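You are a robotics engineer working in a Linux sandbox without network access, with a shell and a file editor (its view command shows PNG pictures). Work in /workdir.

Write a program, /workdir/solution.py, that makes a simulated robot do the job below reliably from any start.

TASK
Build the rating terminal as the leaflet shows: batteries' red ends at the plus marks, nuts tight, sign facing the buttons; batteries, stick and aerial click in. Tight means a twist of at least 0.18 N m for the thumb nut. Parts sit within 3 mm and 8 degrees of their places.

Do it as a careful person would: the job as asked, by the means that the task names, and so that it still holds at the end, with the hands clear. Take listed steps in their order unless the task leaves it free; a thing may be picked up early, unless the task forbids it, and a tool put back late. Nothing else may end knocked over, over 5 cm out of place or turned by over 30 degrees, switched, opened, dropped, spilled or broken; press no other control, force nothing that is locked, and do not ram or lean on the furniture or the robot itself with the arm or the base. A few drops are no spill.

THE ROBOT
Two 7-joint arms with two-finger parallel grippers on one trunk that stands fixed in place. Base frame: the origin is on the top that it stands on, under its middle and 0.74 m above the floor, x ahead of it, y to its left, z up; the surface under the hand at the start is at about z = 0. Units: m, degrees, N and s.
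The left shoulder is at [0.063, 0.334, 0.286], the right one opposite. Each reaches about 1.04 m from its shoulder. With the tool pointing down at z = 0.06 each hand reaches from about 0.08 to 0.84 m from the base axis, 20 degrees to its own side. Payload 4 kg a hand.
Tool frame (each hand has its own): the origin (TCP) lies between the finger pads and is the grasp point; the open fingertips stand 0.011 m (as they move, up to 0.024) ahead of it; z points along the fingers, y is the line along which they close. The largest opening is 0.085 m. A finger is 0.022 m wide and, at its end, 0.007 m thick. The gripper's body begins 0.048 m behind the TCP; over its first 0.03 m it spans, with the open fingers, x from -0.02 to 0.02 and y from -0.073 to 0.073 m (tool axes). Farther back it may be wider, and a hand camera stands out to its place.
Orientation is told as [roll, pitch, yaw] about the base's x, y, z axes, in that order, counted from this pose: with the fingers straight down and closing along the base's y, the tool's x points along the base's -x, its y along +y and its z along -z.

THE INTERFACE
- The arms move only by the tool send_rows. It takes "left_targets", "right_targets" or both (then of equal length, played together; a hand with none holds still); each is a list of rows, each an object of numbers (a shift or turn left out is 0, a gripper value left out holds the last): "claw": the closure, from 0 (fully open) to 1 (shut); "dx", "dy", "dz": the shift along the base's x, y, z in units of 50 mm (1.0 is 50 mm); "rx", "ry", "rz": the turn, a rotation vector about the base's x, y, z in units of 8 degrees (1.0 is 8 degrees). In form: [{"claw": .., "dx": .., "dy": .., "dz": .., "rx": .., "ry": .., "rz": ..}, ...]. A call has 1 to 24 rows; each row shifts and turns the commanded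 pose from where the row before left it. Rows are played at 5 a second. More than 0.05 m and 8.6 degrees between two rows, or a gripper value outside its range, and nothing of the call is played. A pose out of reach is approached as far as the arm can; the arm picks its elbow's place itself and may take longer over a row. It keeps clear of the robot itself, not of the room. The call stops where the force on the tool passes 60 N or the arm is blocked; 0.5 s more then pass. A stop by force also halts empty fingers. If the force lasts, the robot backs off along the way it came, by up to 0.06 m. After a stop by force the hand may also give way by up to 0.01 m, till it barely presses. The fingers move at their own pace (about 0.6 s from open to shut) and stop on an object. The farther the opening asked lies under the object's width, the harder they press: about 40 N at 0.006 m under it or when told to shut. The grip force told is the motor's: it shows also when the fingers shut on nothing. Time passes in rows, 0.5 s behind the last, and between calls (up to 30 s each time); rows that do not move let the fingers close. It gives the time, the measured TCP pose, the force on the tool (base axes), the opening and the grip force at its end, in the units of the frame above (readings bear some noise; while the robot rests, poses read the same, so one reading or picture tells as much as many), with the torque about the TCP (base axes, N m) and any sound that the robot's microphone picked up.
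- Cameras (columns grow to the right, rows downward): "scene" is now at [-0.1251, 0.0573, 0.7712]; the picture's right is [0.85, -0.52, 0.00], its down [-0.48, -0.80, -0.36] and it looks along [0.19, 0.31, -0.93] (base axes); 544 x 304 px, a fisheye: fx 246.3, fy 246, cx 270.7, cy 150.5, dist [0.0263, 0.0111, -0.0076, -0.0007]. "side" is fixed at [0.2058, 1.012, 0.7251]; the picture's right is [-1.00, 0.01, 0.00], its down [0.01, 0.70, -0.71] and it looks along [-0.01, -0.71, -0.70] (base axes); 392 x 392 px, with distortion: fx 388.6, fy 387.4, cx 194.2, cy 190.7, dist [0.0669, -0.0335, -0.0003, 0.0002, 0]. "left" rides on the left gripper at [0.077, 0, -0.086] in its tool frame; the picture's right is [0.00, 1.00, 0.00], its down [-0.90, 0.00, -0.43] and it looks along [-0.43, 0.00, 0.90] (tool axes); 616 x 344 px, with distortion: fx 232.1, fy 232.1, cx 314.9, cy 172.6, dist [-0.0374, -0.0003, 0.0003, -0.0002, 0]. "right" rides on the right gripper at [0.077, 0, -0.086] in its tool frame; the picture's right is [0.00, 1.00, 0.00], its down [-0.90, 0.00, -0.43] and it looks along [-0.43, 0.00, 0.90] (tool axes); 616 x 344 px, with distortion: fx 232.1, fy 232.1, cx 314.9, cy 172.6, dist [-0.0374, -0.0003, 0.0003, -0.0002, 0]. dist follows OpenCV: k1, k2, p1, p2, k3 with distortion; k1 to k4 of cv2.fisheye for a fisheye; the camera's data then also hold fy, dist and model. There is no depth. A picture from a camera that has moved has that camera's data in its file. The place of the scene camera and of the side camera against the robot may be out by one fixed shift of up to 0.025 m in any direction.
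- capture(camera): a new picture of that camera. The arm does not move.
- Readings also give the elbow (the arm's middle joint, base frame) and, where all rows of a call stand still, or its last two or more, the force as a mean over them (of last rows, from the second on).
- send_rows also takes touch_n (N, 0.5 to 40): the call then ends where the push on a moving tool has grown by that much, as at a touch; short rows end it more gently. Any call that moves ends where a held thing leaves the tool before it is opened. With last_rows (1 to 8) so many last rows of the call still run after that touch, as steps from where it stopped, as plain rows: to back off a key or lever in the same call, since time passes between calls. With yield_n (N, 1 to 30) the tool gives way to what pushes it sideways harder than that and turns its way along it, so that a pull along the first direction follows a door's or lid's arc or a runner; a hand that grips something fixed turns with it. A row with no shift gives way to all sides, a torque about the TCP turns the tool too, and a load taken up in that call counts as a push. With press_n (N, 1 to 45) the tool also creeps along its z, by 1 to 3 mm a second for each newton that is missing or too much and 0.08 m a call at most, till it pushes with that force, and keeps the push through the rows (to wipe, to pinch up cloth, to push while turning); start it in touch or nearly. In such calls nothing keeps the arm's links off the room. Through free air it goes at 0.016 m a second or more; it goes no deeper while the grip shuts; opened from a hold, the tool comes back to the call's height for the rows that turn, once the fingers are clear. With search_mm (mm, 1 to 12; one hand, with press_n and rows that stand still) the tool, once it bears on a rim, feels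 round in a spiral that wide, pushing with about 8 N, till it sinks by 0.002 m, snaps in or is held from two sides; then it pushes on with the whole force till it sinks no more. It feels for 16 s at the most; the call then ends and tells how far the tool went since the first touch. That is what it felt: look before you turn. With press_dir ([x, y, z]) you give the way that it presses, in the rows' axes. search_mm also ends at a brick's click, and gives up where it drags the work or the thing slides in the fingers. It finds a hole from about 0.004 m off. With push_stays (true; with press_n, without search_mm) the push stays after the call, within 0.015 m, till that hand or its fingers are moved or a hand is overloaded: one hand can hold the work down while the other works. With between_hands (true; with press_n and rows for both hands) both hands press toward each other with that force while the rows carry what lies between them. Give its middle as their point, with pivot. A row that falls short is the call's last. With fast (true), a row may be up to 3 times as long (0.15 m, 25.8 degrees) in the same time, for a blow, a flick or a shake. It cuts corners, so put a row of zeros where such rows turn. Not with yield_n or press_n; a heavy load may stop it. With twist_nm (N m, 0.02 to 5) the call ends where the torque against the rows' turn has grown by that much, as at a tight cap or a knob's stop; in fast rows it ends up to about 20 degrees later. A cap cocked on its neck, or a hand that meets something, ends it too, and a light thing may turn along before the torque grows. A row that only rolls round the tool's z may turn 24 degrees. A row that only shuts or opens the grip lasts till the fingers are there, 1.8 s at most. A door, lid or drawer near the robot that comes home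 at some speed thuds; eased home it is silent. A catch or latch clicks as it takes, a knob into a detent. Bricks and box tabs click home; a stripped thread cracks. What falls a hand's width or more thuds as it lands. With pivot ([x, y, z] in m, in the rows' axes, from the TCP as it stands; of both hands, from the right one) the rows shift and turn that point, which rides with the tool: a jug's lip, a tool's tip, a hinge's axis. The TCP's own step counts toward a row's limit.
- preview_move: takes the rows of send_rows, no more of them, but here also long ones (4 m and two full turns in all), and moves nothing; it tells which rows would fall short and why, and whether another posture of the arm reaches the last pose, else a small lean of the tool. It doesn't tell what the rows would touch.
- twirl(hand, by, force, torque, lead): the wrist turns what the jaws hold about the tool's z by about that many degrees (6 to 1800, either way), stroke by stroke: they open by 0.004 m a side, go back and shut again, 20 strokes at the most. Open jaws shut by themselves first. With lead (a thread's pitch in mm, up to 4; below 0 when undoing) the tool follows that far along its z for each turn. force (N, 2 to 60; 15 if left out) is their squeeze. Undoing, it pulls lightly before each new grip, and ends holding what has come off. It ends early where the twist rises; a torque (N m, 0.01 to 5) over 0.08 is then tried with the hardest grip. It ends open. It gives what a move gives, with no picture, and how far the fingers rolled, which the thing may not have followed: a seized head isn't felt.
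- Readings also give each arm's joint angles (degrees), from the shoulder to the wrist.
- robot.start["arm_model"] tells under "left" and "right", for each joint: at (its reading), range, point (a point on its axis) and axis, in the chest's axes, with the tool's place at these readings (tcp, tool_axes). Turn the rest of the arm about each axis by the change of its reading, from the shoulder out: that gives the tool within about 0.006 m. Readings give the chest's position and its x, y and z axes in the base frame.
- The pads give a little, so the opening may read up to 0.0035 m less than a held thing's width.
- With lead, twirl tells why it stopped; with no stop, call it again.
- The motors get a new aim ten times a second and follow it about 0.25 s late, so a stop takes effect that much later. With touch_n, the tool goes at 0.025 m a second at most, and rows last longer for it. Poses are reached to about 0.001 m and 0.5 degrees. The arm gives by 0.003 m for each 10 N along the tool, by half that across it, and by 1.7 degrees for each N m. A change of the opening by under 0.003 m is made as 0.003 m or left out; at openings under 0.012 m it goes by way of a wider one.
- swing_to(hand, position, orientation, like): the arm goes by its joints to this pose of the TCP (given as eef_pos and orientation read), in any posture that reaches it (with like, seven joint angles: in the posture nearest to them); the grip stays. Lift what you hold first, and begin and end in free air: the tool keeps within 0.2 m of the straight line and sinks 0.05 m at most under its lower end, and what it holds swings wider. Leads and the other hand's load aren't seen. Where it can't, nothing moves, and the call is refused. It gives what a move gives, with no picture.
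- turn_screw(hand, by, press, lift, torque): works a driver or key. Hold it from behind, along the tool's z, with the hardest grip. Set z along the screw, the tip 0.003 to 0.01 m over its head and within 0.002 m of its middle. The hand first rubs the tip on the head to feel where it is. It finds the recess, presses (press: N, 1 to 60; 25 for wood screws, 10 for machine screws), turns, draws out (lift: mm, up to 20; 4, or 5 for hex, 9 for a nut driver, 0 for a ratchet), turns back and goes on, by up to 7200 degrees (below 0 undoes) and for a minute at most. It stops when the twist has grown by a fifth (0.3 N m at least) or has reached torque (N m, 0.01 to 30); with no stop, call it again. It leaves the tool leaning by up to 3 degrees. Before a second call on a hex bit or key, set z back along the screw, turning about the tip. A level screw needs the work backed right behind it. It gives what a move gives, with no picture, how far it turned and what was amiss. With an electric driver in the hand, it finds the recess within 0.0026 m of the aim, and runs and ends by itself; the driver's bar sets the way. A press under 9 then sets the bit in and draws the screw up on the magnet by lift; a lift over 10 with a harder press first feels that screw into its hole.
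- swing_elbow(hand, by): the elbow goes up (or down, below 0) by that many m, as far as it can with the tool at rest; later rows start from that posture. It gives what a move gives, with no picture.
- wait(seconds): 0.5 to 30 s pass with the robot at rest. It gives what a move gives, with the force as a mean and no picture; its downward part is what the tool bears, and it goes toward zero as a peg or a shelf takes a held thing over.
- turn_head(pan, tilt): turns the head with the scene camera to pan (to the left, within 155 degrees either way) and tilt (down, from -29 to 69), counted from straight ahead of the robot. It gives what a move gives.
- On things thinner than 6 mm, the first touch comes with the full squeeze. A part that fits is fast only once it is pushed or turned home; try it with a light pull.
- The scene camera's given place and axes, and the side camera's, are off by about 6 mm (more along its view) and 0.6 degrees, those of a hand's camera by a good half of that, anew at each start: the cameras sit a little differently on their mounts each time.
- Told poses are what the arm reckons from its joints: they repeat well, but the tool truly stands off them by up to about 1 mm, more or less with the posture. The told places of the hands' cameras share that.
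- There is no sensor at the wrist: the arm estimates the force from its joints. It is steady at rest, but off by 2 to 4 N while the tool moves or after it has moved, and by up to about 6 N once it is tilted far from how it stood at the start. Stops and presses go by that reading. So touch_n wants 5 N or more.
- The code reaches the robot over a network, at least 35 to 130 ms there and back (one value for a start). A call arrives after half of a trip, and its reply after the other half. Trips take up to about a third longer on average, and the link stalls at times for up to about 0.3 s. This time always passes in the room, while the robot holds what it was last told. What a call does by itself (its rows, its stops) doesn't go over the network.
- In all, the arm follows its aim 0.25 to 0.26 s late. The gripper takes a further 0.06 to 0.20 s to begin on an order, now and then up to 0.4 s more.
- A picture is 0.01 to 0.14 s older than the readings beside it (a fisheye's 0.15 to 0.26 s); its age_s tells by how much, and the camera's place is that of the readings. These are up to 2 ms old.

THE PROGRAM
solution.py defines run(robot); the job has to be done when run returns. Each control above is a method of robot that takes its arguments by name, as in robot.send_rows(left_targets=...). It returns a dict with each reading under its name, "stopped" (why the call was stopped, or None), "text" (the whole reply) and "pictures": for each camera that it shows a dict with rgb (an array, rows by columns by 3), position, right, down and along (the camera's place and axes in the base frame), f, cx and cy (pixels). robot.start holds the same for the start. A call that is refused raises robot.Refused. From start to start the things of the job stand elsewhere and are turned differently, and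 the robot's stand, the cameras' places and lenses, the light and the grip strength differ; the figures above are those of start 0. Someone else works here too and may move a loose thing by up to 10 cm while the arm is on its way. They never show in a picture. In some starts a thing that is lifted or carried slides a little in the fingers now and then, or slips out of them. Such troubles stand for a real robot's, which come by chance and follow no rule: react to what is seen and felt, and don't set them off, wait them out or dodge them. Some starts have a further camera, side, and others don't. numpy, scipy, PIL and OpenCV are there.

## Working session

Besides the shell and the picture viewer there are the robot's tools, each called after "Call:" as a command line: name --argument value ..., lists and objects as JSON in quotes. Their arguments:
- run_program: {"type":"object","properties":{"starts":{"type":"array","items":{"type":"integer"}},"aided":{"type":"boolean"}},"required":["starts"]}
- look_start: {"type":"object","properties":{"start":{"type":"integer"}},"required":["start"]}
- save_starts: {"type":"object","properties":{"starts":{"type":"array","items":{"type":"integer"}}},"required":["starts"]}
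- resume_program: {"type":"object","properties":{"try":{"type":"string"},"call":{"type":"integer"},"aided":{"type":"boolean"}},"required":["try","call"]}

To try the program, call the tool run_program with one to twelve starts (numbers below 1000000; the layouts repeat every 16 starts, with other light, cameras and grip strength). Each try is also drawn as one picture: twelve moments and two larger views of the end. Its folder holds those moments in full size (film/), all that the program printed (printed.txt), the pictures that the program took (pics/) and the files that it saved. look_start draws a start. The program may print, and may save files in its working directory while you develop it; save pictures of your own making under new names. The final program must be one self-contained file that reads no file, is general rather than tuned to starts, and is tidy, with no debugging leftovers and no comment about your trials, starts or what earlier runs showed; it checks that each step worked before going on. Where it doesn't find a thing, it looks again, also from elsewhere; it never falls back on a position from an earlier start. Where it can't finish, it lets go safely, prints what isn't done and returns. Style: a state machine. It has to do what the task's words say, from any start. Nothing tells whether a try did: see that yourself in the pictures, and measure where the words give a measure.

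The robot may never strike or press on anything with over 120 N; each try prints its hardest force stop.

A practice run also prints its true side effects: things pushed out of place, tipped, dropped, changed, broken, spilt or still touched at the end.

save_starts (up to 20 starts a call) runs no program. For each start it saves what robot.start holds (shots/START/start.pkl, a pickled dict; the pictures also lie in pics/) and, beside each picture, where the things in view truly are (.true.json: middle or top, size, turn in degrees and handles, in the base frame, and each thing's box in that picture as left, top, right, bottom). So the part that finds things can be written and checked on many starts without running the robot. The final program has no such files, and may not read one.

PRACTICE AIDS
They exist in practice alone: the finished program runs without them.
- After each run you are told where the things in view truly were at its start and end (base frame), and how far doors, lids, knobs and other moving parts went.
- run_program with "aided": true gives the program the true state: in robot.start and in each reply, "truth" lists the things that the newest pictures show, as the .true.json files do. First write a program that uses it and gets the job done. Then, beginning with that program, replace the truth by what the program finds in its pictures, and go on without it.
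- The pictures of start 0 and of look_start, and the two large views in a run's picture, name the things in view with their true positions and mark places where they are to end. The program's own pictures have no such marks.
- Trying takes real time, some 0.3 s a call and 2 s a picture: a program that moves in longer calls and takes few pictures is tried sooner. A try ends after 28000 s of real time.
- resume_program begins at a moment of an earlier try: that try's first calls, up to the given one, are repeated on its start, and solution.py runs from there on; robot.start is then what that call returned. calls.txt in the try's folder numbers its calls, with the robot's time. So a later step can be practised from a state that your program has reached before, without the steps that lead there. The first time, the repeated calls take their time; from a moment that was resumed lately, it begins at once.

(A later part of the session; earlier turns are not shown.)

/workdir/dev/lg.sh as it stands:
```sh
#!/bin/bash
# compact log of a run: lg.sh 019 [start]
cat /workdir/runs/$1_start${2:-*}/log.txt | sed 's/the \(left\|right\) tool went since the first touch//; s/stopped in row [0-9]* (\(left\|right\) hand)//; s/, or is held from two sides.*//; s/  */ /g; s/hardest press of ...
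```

Call:
run_program --starts '[56,57,58,59,60,61,62,63]'

```text
start 56: the program ran to its end; ended at 1113 s after 622 calls; force stops 0; side effects: none; picture: runs/038_start56/film.png
truly, at the start (base frame, m): terminal case middle [0.245, 0.167, 0.022], turned -94.0 degrees; switch board middle [0.347, 0.507, 0.02], turned -86.0 degrees; face plate middle [0.173, 0.565, 0.023], turned 121.0 degrees; one-star button middle [0.202, -0.243, 0.015], turned 13.0 degrees; two-star button middle [0.102, -0.009, 0.015], turned 130.0 degrees; three-star button middle [0.354, -0.305, 0.015], turned -130.0 degrees; four-star button middle [0.23, -0.077, 0.02], turned -86.0 degrees; five-star button middle [0.07, -0.111, 0.015], turned -94.0 degrees; counter sign middle [0.398, -0.116, 0.05], turned -86.0 degrees; battery middle [0.245, -0.017, 0.019], turned -172.0 degrees; battery middle [0.124, 0.037, 0.007], turned 24.0 degrees; battery middle [0.466, -0.184, 0.007], turned -101.0 degrees; thumb nut middle [0.338, -0.075, 0.019], turned -86.0 degrees; thumb nut middle [0.37, -0.156, 0.019], turned -164.0 degrees; memory stick middle [0.382, -0.027, 0.025], turned -86.0 degrees; aerial middle [0.394, -0.207, 0.052], turned -86.0 degrees
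truly, at the end (base frame, m): terminal case middle [0.245, 0.168, 0.022], turned -94.0 degrees; switch board middle [0.211, 0.17, 0.018], turned -94.0 degrees; face plate middle [0.245, 0.169, 0.04], turned -94.0 degrees; one-star button middle [0.217, 0.254, 0.032], turned -20.0 degrees; two-star button middle [0.214, 0.213, 0.032], turned -173.0 degrees; three-star button middle [0.211, 0.17, 0.032], turned -59.0 degrees; four-star button middle [0.208, 0.129, 0.032], turned -75.0 degrees; five-star button middle [0.205, 0.086, 0.032], turned -68.0 degrees; counter sign middle [0.291, 0.165, 0.074], turned -94.0 degrees; battery middle [0.285, 0.232, 0.019], turned -95.0 degrees; battery middle [0.281, 0.166, 0.019], turned -94.0 degrees; battery middle [0.277, 0.099, 0.019], turned -95.0 degrees; thumb nut middle [0.274, 0.053, 0.041], turned -98.0 degrees; thumb nut middle [0.288, 0.278, 0.041], turned -111.0 degrees; memory stick middle [0.294, 0.233, 0.06], turned -94.0 degrees; aerial middle [0.286, 0.099, 0.078], turned -45.0 degrees
The terminal is built.
fitted 15 time 1113.4

start 57: the program ran to its end; ended at 1191 s after 641 calls; force stops 0; side effects: none; picture: runs/038_start57/film.png
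truly, at the start (base frame, m): terminal case middle [0.293, 0.235, 0.022], turned 85.0 degrees; switch board middle [0.345, 0.547, 0.02], turned -78.0 degrees; face plate middle [0.164, 0.565, 0.025], turned -169.0 degrees; one-star button middle [0.132, -0.146, 0.016], turned -33.0 degrees; two-star button middle [0.134, 0.033, 0.016], turned 163.0 degrees; three-star button middle [0.386, -0.267, 0.015], turned 64.0 degrees; four-star button middle [0.169, -0.025, 0.02], turned -91.0 degrees; five-star button middle [0.168, -0.075, 0.02], turned -91.0 degrees; counter sign middle [0.333, -0.077, 0.05], turned -91.0 degrees; battery middle [0.198, -0.243, 0.007], turned -153.0 degrees; battery middle [0.257, -0.187, 0.019], turned 174.0 degrees; battery middle [0.169, 0.142, 0.007], turned -20.0 degrees; thumb nut middle [0.277, -0.032, 0.019], turned -91.0 degrees; thumb nut middle [0.276, -0.122, 0.019], turned -91.0 degrees; memory stick middle [0.325, 0.013, 0.025], turned -91.0 degrees; aerial middle [0.322, -0.167, 0.052], turned -91.0 degrees
truly, at the end (base frame, m): terminal case middle [0.293, 0.224, 0.022], turned 97.0 degrees; switch board middle [0.327, 0.228, 0.018], turned -83.0 degrees; face plate middle [0.294, 0.225, 0.04], turned 97.0 degrees; one-star button middle [0.336, 0.145, 0.032], turned 125.0 degrees; two-star button middle [0.332, 0.187, 0.032], turned -128.0 degrees; three-star button middle [0.327, 0.228, 0.032], turned 131.0 degrees; four-star button middle [0.322, 0.27, 0.032], turned -85.0 degrees; five-star button middle [0.317, 0.312, 0.032], turned 36.0 degrees; counter sign middle [0.25, 0.22, 0.073], turned 97.0 degrees; battery middle [0.249, 0.287, 0.02], turned 96.0 degrees; battery middle [0.265, 0.154, 0.019], turned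 97.0 degrees; battery middle [0.257, 0.22, 0.019], turned 97.0 degrees; thumb nut middle [0.244, 0.332, 0.041], turned -171.0 degrees; thumb nut middle [0.271, 0.108, 0.041], turned -53.0 degrees; memory stick middle [0.256, 0.153, 0.06], turned 97.0 degrees; aerial middle [0.24, 0.286, 0.078], turned -54.0 degrees
The terminal is built.
fitted 15 time 1190.8

start 58: the program ran to its end; ended at 2056 s after 1219 calls; force stops 0; side effects: none; picture: runs/038_start58/film.png
truly, at the start (base frame, m): terminal case middle [0.227, 0.257, 0.022], turned 92.0 degrees; switch board middle [0.391, 0.559, 0.02], turned -91.0 degrees; face plate middle [0.201, 0.577, 0.024], turned -4.0 degrees; one-star button middle [0.084, -0.132, 0.015], turned -138.0 degrees; two-star button middle [0.153, 0.065, 0.02], turned -87.0 degrees; three-star button middle [0.096, -0.22, 0.015], turned -17.0 degrees; four-star button middle [0.155, 0.015, 0.02], turned -87.0 degrees; five-star button middle [0.158, -0.035, 0.02], turned -87.0 degrees; counter sign middle [0.323, -0.026, 0.05], turned -87.0 degrees; battery middle [0.274, -0.252, 0.007], turned -175.0 degrees; battery middle [0.07, -0.045, 0.007], turned 81.0 degrees; battery middle [0.271, -0.143, 0.019], turned 45.0 degrees; thumb nut middle [0.261, 0.05, 0.019], turned 58.0 degrees; thumb nut middle [0.259, -0.045, 0.019], turned 63.0 degrees; memory stick middle [0.308, 0.063, 0.025], turned -87.0 degrees; aerial middle [0.318, -0.117, 0.052], turned -87.0 degrees
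truly, at the end (base frame, m): terminal case middle [0.285, 0.269, 0.022], turned 66.0 degrees; switch board middle [0.316, 0.255, 0.018], turned -114.0 degrees; face plate middle [0.285, 0.269, 0.04], turned 67.0 degrees; one-star button middle [0.282, 0.179, 0.032], turned -87.0 degrees; two-star button middle [0.299, 0.217, 0.032], turned -126.0 degrees; three-star button middle [0.316, 0.255, 0.032], turned -84.0 degrees; four-star button middle [0.333, 0.294, 0.032], turned -110.0 degrees; five-star button middle [0.349, 0.332, 0.032], turned 115.0 degrees; counter sign middle [0.242, 0.287, 0.074], turned 67.0 degrees; battery middle [0.225, 0.222, 0.019], turned 67.0 degrees; battery middle [0.252, 0.283, 0.019], turned 67.0 degrees; battery middle [0.279, 0.345, 0.019], turned 68.0 degrees; thumb nut middle [0.297, 0.387, 0.041], turned 34.0 degrees; thumb nut middle [0.206, 0.18, 0.041], turned 30.0 degrees; memory stick middle [0.216, 0.226, 0.06], turned 67.0 degrees; aerial middle [0.269, 0.348, 0.078], turned 55.0 degrees
The terminal is built.
fitted 15 time 2056.4

start 59: the program ran to its end; ended at 1128 s after 648 calls; force stops 0; side effects: none; picture: runs/038_start59/film.png
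truly, at the start (base frame, m): terminal case middle [0.269, 0.263, 0.022], turned -96.0 degrees; switch board middle [0.313, 0.621, 0.02], turned -77.0 degrees; face plate middle [0.117, 0.61, 0.024], turned -44.0 degrees; one-star button middle [0.215, -0.075, 0.02], turned -90.0 degrees; two-star button middle [0.09, 0.135, 0.015], turned -52.0 degrees; three-star button middle [0.146, -0.118, 0.015], turned 88.0 degrees; four-star button middle [0.215, 0.025, 0.02], turned -90.0 degrees; five-star button middle [0.074, 0.045, 0.015], turned 83.0 degrees; counter sign middle [0.38, -0.025, 0.05], turned -90.0 degrees; battery middle [0.42, -0.142, 0.013], turned 153.0 degrees; battery middle [0.437, -0.091, 0.007], turned -45.0 degrees; battery middle [0.308, -0.18, 0.007], turned 76.0 degrees; thumb nut middle [0.323, 0.02, 0.019], turned -90.0 degrees; thumb nut middle [0.301, -0.103, 0.019], turned 51.0 degrees; memory stick middle [0.37, 0.065, 0.025], turned -90.0 degrees; aerial middle [0.37, -0.115, 0.052], turned -90.0 degrees
truly, at the end (base frame, m): terminal case middle [0.268, 0.264, 0.022], turned -96.0 degrees; switch board middle [0.234, 0.268, 0.018], turned -96.0 degrees; face plate middle [0.268, 0.265, 0.04], turned -96.0 degrees; one-star button middle [0.243, 0.351, 0.032], turned 39.0 degrees; two-star button middle [0.239, 0.31, 0.032], turned -73.0 degrees; three-star button middle [0.234, 0.268, 0.032], turned -143.0 degrees; four-star button middle [0.23, 0.226, 0.032], turned -81.0 degrees; five-star button middle [0.226, 0.185, 0.032], turned 92.0 degrees; counter sign middle [0.312, 0.259, 0.074], turned -96.0 degrees; battery middle [0.304, 0.26, 0.019], turned -95.0 degrees; battery middle [0.297, 0.193, 0.019], turned -97.0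 degrees; battery middle [0.311, 0.327, 0.019], turned -97.0 degrees; thumb nut middle [0.292, 0.148, 0.041], turned -115.0 degrees; thumb nut middle [0.316, 0.372, 0.041], turned 25.0 degrees; memory stick middle [0.32, 0.326, 0.06], turned -97.0 degrees; aerial middle [0.306, 0.193, 0.078], turned -51.0 degrees
The terminal is built.
fitted 15 time 1128.3

start 60: the program ran to its end; ended at 650 s after 452 calls; force stops 0; side effects: none; picture: runs/038_start60/film.png
truly, at the start (base frame, m): terminal case middle [0.255, 0.341, 0.022], turned 180.0 degrees; switch board middle [0.265, 0.623, 0.02], turned -91.0 degrees; face plate middle [0.097, 0.599, 0.024], turned -75.0 degrees; one-star button middle [0.215, 0.025, 0.02], turned -90.0 degrees; two-star button middle [0.205, 0.217, 0.015], turned -27.0 degrees; three-star button middle [0.121, -0.041, 0.015], turned 144.0 degrees; four-star button middle [0.135, 0.187, 0.015], turned -16.0 degrees; five-star button middle [0.035, 0.079, 0.015], turned -98.0 degrees; counter sign middle [0.38, 0.075, 0.05], turned -90.0 degrees; battery middle [0.253, -0.09, 0.007], turned 42.0 degrees; battery middle [0.425, 0.103, 0.007], turned 106.0 degrees; battery middle [0.441, -0.023, 0.007], turned 30.0 degrees; thumb nut middle [0.323, 0.095, 0.019], turned 21.0 degrees; thumb nut middle [0.306, -0.022, 0.019], turned 116.0 degrees; memory stick middle [0.37, 0.165, 0.025], turned -90.0 degrees; aerial middle [0.37, -0.015, 0.052], turned -90.0 degrees
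truly, at the end (base frame, m): terminal case middle [0.255, 0.341, 0.022], turned 180.0 degrees; switch board middle [0.255, 0.375, 0.018], turned 0.0 degrees; face plate middle [0.097, 0.599, 0.024], turned -75.0 degrees; one-star button middle [0.34, 0.374, 0.032], turned -16.0 degrees; two-star button middle [0.298, 0.375, 0.032], turned -93.0 degrees; three-star button middle [0.256, 0.375, 0.032], turned -141.0 degrees; four-star button middle [0.064, 0.18, 0.015], turned -18.0 degrees; five-star button middle [0.035, 0.079, 0.015], turned -98.0 degrees; counter sign middle [0.38, 0.075, 0.05], turned -90.0 degrees; battery middle [0.322, 0.305, 0.019], turned 179.0 degrees; battery middle [0.188, 0.306, 0.02], turned -179.0 degrees; battery middle [0.255, 0.305, 0.02], turned 180.0 degrees; thumb nut middle [0.323, 0.095, 0.019], turned 20.0 degrees; thumb nut middle [0.306, -0.022, 0.019], turned 116.0 degrees; memory stick middle [0.37, 0.165, 0.025], turned -90.0 degrees; aerial middle [0.37, -0.015, 0.052], turned -90.0 degrees
Not done: teal button, green button, face plate, thumb nut, thumb nut, memory stick, aerial, sign (the teal button is not in the hand).
fitted 7 time 650.3

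start 61: the program ran to its end; ended at 1542 s after 889 calls; force stops 0; side effects: none; picture: runs/038_start61/film.png
truly, at the start (base frame, m): terminal case middle [0.281, 0.27, 0.022], turned -84.0 degrees; switch board middle [0.321, 0.584, 0.02], turned -98.0 degrees; face plate middle [0.195, 0.601, 0.024], turned -98.0 degrees; one-star button middle [0.233, -0.101, 0.02], turned -90.0 degrees; two-star button middle [0.064, 0.191, 0.015], turned -125.0 degrees; three-star button middle [0.122, -0.09, 0.015], turned -127.0 degrees; four-star button middle [0.234, -0.001, 0.02], turned -90.0 degrees; five-star button middle [0.043, 0.097, 0.015], turned -51.0 degrees; counter sign middle [0.398, -0.052, 0.05], turned -90.0 degrees; battery middle [0.471, 0.058, 0.007], turned 94.0 degrees; battery middle [0.158, -0.191, 0.007], turned -127.0 degrees; battery middle [0.152, 0.077, 0.007], turned -126.0 degrees; thumb nut middle [0.348, 0.086, 0.012], turned 179.0 degrees; thumb nut middle [0.341, -0.097, 0.019], turned -90.0 degrees; memory stick middle [0.389, 0.038, 0.025], turned -90.0 degrees; aerial middle [0.388, -0.142, 0.052], turned -90.0 degrees
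truly, at the end (base frame, m): terminal case middle [0.28, 0.269, 0.022], turned -84.0 degrees; switch board middle [0.246, 0.266, 0.018], turned -84.0 degrees; face plate middle [0.28, 0.269, 0.04], turned -84.0 degrees; one-star button middle [0.238, 0.35, 0.032], turned 171.0 degrees; two-star button middle [0.242, 0.308, 0.032], turned -89.0 degrees; three-star button middle [0.246, 0.266, 0.032], turned -91.0 degrees; four-star button middle [0.251, 0.224, 0.032], turned -84.0 degrees; five-star button middle [0.255, 0.183, 0.032], turned -76.0 degrees; counter sign middle [0.324, 0.273, 0.073], turned -84.0 degrees; battery middle [0.316, 0.273, 0.019], turned -84.0 degrees; battery middle [0.309, 0.34, 0.019], turned -85.0 degrees; battery middle [0.323, 0.207, 0.019], turned -85.0 degrees; thumb nut middle [0.328, 0.161, 0.041], turned 107.0 degrees; thumb nut middle [0.304, 0.386, 0.041], turned -100.0 degrees; memory stick middle [0.319, 0.341, 0.06], turned -84.0 degrees; aerial middle [0.332, 0.207, 0.078], turned -55.0 degrees
The terminal is built.
fitted 15 time 1541.4

start 62: the program ran to its end; ended at 1127 s after 630 calls; force stops 0; side effects: none; picture: runs/038_start62/film.png
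truly, at the start (base frame, m): terminal case middle [0.252, 0.167, 0.022], turned -91.0 degrees; switch board middle [0.362, 0.482, 0.02], turned -85.0 degrees; face plate middle [0.235, 0.471, 0.024], turned -85.0 degrees; one-star button middle [0.21, -0.26, 0.016], turned 8.0 degrees; two-star button middle [0.039, 0.121, 0.015], turned 122.0 degrees; three-star button middle [0.178, -0.323, 0.015], turned -170.0 degrees; four-star button middle [0.215, -0.075, 0.02], turned -90.0 degrees; five-star button middle [0.07, -0.128, 0.015], turned 123.0 degrees; counter sign middle [0.38, -0.125, 0.05], turned -90.0 degrees; battery middle [0.455, -0.133, 0.007], turned -131.0 degrees; battery middle [0.467, -0.08, 0.007], turned 67.0 degrees; battery middle [0.128, -0.093, 0.007], turned 104.0 degrees; thumb nut middle [0.317, -0.065, 0.019], turned 11.0 degrees; thumb nut middle [0.291, -0.214, 0.019], turned 92.0 degrees; memory stick middle [0.37, -0.035, 0.025], turned -90.0 degrees; aerial middle [0.37, -0.215, 0.052], turned -90.0 degrees
truly, at the end (base frame, m): terminal case middle [0.252, 0.168, 0.022], turned -91.0 degrees; switch board middle [0.218, 0.168, 0.018], turned -91.0 degrees; face plate middle [0.252, 0.168, 0.04], turned -91.0 degrees; one-star button middle [0.22, 0.252, 0.032], turned -112.0 degrees; two-star button middle [0.219, 0.21, 0.032], turned 106.0 degrees; three-star button middle [0.219, 0.168, 0.032], turned 69.0 degrees; four-star button middle [0.218, 0.126, 0.032], turned -75.0 degrees; five-star button middle [0.217, 0.084, 0.032], turned 152.0 degrees; counter sign middle [0.296, 0.167, 0.073], turned -91.0 degrees; battery middle [0.288, 0.167, 0.019], turned -92.0 degrees; battery middle [0.287, 0.1, 0.019], turned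 -92.0 degrees; battery middle [0.289, 0.234, 0.019], turned -91.0 degrees; thumb nut middle [0.29, 0.28, 0.041], turned 27.0 degrees; thumb nut middle [0.287, 0.054, 0.041], turned 106.0 degrees; memory stick middle [0.299, 0.235, 0.06], turned -90.0 degrees; aerial middle [0.297, 0.101, 0.078], turned -44.0 degrees
The terminal is built.
fitted 15 time 1127.3

start 63: the program ran to its end; ended at 699 s after 465 calls; force stops 0; side effects: none; picture: runs/038_start63/film.png
truly, at the start (base frame, m): terminal case middle [0.273, 0.259, 0.022], turned -86.0 degrees; switch board middle [0.383, 0.571, 0.02], turned -95.0 degrees; face plate middle [0.23, 0.583, 0.024], turned 85.0 degrees; one-star button middle [0.094, -0.006, 0.015], turned -46.0 degrees; two-star button middle [0.232, 0.062, 0.02], turned -91.0 degrees; three-star button middle [0.113, -0.105, 0.015], turned -22.0 degrees; four-star button middle [0.053, 0.117, 0.015], turned -28.0 degrees; five-star button middle [0.231, -0.038, 0.02], turned -91.0 degrees; counter sign middle [0.396, -0.039, 0.05], turned -91.0 degrees; battery middle [0.147, 0.14, 0.007], turned -147.0 degrees; battery middle [0.393, 0.233, 0.007], turned -17.0 degrees; battery middle [0.39, 0.175, 0.007], turned -48.0 degrees; thumb nut middle [0.34, 0.006, 0.019], turned -91.0 degrees; thumb nut middle [0.339, -0.084, 0.019], turned -91.0 degrees; memory stick middle [0.387, 0.051, 0.025], turned -91.0 degrees; aerial middle [0.386, -0.129, 0.052], turned -91.0 degrees
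truly, at the end (base frame, m): terminal case middle [0.272, 0.26, 0.022], turned -86.0 degrees; switch board middle [0.383, 0.571, 0.02], turned -95.0 degrees; face plate middle [0.23, 0.583, 0.024], turned 85.0 degrees; one-star button middle [0.094, -0.006, 0.015], turned -46.0 degrees; two-star button middle [0.232, 0.062, 0.02], turned -91.0 degrees; three-star button middle [0.113, -0.105, 0.015], turned -22.0 degrees; four-star button middle [0.053, 0.117, 0.015], turned -28.0 degrees; five-star button middle [0.231, -0.038, 0.02], turned -91.0 degrees; counter sign middle [0.396, -0.039, 0.05], turned -91.0 degrees; battery middle [0.147, 0.14, 0.007], turned -147.0 degrees; battery middle [0.304, 0.329, 0.019], turned -86.0 degrees; battery middle [0.326, 0.253, 0.015], turned -81.0 degrees; thumb nut middle [0.34, 0.006, 0.019], turned -91.0 degrees; thumb nut middle [0.339, -0.084, 0.019], turned -91.0 degrees; memory stick middle [0.387, 0.051, 0.025], turned -91.0 degrees; aerial middle [0.386, -0.129, 0.052], turned -91.0 degrees
Not done: battery, battery, switch board, red button, orange button, yellow button, teal button, green button, face plate, thumb nut, thumb nut, memory stick, aerial, sign (the right arm has no way there).
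fitted 1 time 698.3
```

```bash
cd /workdir; W=150 dev/lg.sh 038 60 | grep -v "swing\|fit#\|twirl" | tail -120
```

```text
 #251 342.5 r 3 press_n: 7 z 41.6 F [-1.8, -0.8, 6.6] w 0.0139 47.2
 #252 343.5 r 5 press_n: 25 z 37.9 F [-1.9, -3.4, 10.3] w 0.0139 46.6 right hand out of reach, approached as far as the arm can: row 2 (row 2: the arm
[254 t=345.1] release short -0.0
[257 t=348.1] approach switch board 
[266 t=358.8] pick [265.1 623.5 18.55] tip0 
 move left seat cost 1.7 tilt 15,15 open 30,30 [ 0.27 24.04 13.8 20.62]
 #272 365.1 l 1  z 43.9 F [-0.1, -0.3, 0.8] w 0.0173 46.6
 #281 373.4 l 5 touch_n: 9 z 61.6 F [0.5, 0.6, 1.6] w 0.0173 46.5
 #284 375.4 l 2 touch_n: 9 z 55.8 F [-0.7, 0.2, 2.0] w 0.0173 47.1
[284 t=375.4] insert short 13.1
 #285 378.4 l 12 touch_n: 6 z 41.8 F [0.5, 1.8, 2.2] w 0.0173 46.7 : TOUCH
[285 t=378.4] release short -0.9
[288 t=380.6] approach red button 
[297 t=391.4] pick [215.39 24.73 19.78] tip1 
 move left seat cost 0.0 tilt 1,0 open 40,40 [ 0.29 17.51 5.63 0. ]
 #303 399.3 l 1  z 41.7 F [0.6, 0.2, 2.7] w 0.0276 46.6
 #312 407.0 l 4 touch_n: 9 z 69.8 F [-0.6, 1.3, 1.6] w 0.0276 47.1
 #315 409.0 l 2 touch_n: 9 z 63.8 F [0.0, 0.4, 1.4] w 0.0276 46.9
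[315 t=409.0] insert short 10.3
 #316 411.7 l 10 touch_n: 6 z 53.3 F [0.2, 0.2, 2.4] w 0.0276 47.3 : TOUCH
[316 t=411.7] release short -0.2
[319 t=413.9] approach orange button 
 cpu 5
[330 t=426.8] pick [205.86 217. 15. ] tip26 
 move right seat cost 1.0 tilt 11,15 open 40,40 [ 0.69 61.84 -50.92 12.21]
 #336 437.6 r 1  z 36.5 F [0.8, -1.6, 1.3] w 0.0276 46.8
 #345 446.5 r 4 touch_n: 9 z 71.2 F [-0.9, -0.7, 0.4] w 0.0276 47.0
 #348 448.5 r 2 touch_n: 9 z 65.0 F [-1.2, 0.4, 1.0] w 0.0276 47.3
[348 t=448.5] insert short 10.3
 #349 450.6 r 10 touch_n: 6 z 61.2 F [-0.5, 1.0, 2.1] w 0.0276 46.8 : TOUCH
 #350 451.9 r 3 press_n: 7 z 61.2 F [-1.4, -1.3, 6.6] w 0.0276 47.2
 #351 457.0 r 3 press_n: 10, search_mm: 3.5 z 54.7 F [0.6, -1.4, 0.6] w 0.0276 46.1 : [0.0022, -0.0021, -0.0065] : it sank and bears again
[351 t=457.0] release short 0.0
[354 t=459.2] approach yellow button 
 cpu 4
[366 t=477.5] pick [121.85 -41.51 14.93] tip2 
 move left seat cost 0.9 tilt 13,15 open 40,40 [ 0.29 30.61 0.83 0.8 ]
 #372 487.3 l 1  z 39.3 F [-0.8, 1.5, 1.4] w 0.0281 47.0
 #381 496.8 l 4 touch_n: 9 z 71.1 F [-1.1, 0.3, 0.5] w 0.0281 46.8
 #384 498.8 l 2 touch_n: 9 z 66.2 F [-0.1, 0.9, 1.3] w 0.0281 46.4
[384 t=498.8] insert short 10.5
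 #385 501.4 l 10 touch_n: 6 z 56.0 F [-1.4, -0.6, 1.3] w 0.0281 46.3 : TOUCH
[385 t=501.4] release short 0.3
[388 t=503.6] approach teal button 
 noway left 0 ways [0.26 0.38 0.11] 195 -> [0.15 0.2 0.08] 52 [ 0.31 44.82 0.98 0.36 0.26 47.3 171.49 40.04] [ -8. 19. 8. 132. -4. 45. 4.]
 !! SETBACK the left arm has no way there
 cpu 4
[389 t=505.1] recover 
[392 t=514.9] approach teal button 
 noway left 0 ways [0.24 0.66 0.33] 240 -> [0.15 0.2 0.08] 52 [ 0.52 78.71 -1.39 0. 0.26 47.3 171.49 40.04] [-34. 10. 33. 93. -5. 79. 8.]
 !! SETBACK the left arm has no way there
 cpu 5
[393 t=516.9] recover 
[395 t=523.2] approach teal button 
 noway left 0 ways [0.24 0.66 0.33] 240 -> [0.15 0.2 0.08] 52 [ 0.52 78.63 -1.62 0. 0.26 47.3 171.49 40.04] [-34. 10. 33. 93. -5. 79. 8.]
 !! SETBACK the left arm has no way there
 cpu 5
[396 t=524.6] recover 
[398 t=530.6] approach teal button 
 noway left 0 ways [0.24 0.66 0.33] 240 -> [0.15 0.2 0.08] 52 [ 0.52 78.63 -1.52 0. 0.26 47.3 171.49 40.04] [-34. 10. 33. 93. -5. 79. 8.]
 !! SETBACK the left arm has no way there
 cpu 5
[399 t=532.0] recover 
[401 t=538.1] approach teal button 
 noway left 0 ways [0.24 0.66 0.33] 240 -> [0.15 0.2 0.08] 52 [ 0.52 78.63 -1.52 0. 0.26 47.3 171.49 40.04] [-34. 10. 33. 93. -5. 79. 8.]
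 !! SETBACK the left arm has no way there
 cpu 5
[402 t=539.5] recover 
[404 t=545.3] approach teal button 
 noway left 0 ways [0.24 0.66 0.33] 240 -> [0.15 0.2 0.08] 52 [ 0.52 78.63 -1.62 0. 0.26 47.3 171.49 40.04] [-34. 10. 33. 93. -5. 79. 8.]
 !! SETBACK the left arm has no way there
 cpu 5
[405 t=546.6] recover 
[407 t=552.6] approach teal button 
 noway left 0 ways [0.24 0.66 0.33] 240 -> [0.15 0.2 0.08] 52 [ 0.52 78.63 -1.52 0. 0.26 47.3 171.49 40.04] [-34. 10. 33. 93. -5. 79. 8.]
 !! SETBACK the left arm has no way there
 cpu 5
[408 t=554.1] recover 
[410 t=560.5] approach teal button 
 noway left 0 ways [0.24 0.66 0.33] 240 -> [0.11 0.18 0.08] 59 [ 0.52 78.63 -1.52 0. 0.28 44.74 17.79 27.89] [-34. 10. 33. 93. -5. 79. 8.]
 !! SETBACK the left arm has no way there
 cpu 6
[411 t=562.1] recover 
[413 t=569.0] approach teal button 
 noway left 0 ways [0.24 0.66 0.33] 240 -> [0.15 0.2 0.08] 52 [ 0.52 78.61 -1.53 0. 0.26 47.3 171.49 40.04] [-34. 10. 33. 93. -5. 79. 8.]
 !! SETBACK the left arm has no way there
 cpu 5
[414 t=570.6] recover 
[416 t=576.6] approach teal button 
 noway left 0 ways [0.24 0.66 0.33] 240 -> [0.15 0.2 0.08] 52 [ 0.52 78.61 -1.62 0. 0.26 47.3 171.49 40.04] [-34. 10. 33. 93. -5. 79. 8.]
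 !! SETBACK the left arm has no way there
 cpu 5
[417 t=578.1] recover 
[419 t=584.2] approach teal button 
 noway left 0 ways [0.24 0.66 0.33] 240 -> [0.11 0.18 0.08] 239 [ 0.52 78.61 -1.63 0. 0.28 44.74 -162.21 27.89] [-34. 10. 33. 93. -5. 79. 8.]
 !! SETBACK the left arm has no way there
 cpu 6
[420 t=586.1] recover 
[422 t=592.6] approach teal button 
 noway right 0 ways [ 0.46 -0.19 0.33] 190 -> [0.11 0.18 0.08] 59 [ 0.55 80.61 -9.54 0. 0.42 36.81 74.57 69.04] [27. 16. 10. 84. -3. 81. -7.]
 !! SETBACK the right arm has no way there
 cpu 5
[423 t=594.2] recover 
[425 t=601.4] approach teal button 
 noway right 0 ways [ 0.46 -0.19 0.33] 190 -> [0.11 0.18 0.08] 59 [ 0.55 80.87 -9.63 0.18 0.42 36.81 74.57 69.04] [ 15. 16. -6. 83. 2. 81. -11.]
 !! SETBACK the right arm has no way there
 cpu 6
[426 t=602.9] recover 
[428 t=609.5] approach teal button 
 noway left 0 ways [0.24 0.66 0.33] 240 -> [0.11 0.18 0.08] 59 [ 0.52 78.61 -1.62 0. 0.28 44.74 17.79 27.89] [-34. 10. 33. 93. -5. 79. 8.]
 !! SETBACK the left arm has no way there
 cpu 6
[429 t=611.0] recover 
[431 t=617.4] approach teal button 
[437 t=627.5] pick [135.53 187.55 15. ] tip0 
 move right seat cost 3.7 tilt 15,15 open 40,34 [ 0.67 57.62 -127.04 12.94]
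 #443 637.3 r 1  z 41.7 F [2.3, 1.1, -0.1] w 0.0 35.9
 !! SETBACK the teal button is not in the hand
[444 t=637.3] finish 
 #445 639.1 r 9 touch_n: 6 z 25.5 F [2.0, -1.3, 0.8] w 0.0 35.3 : TOUCH
```

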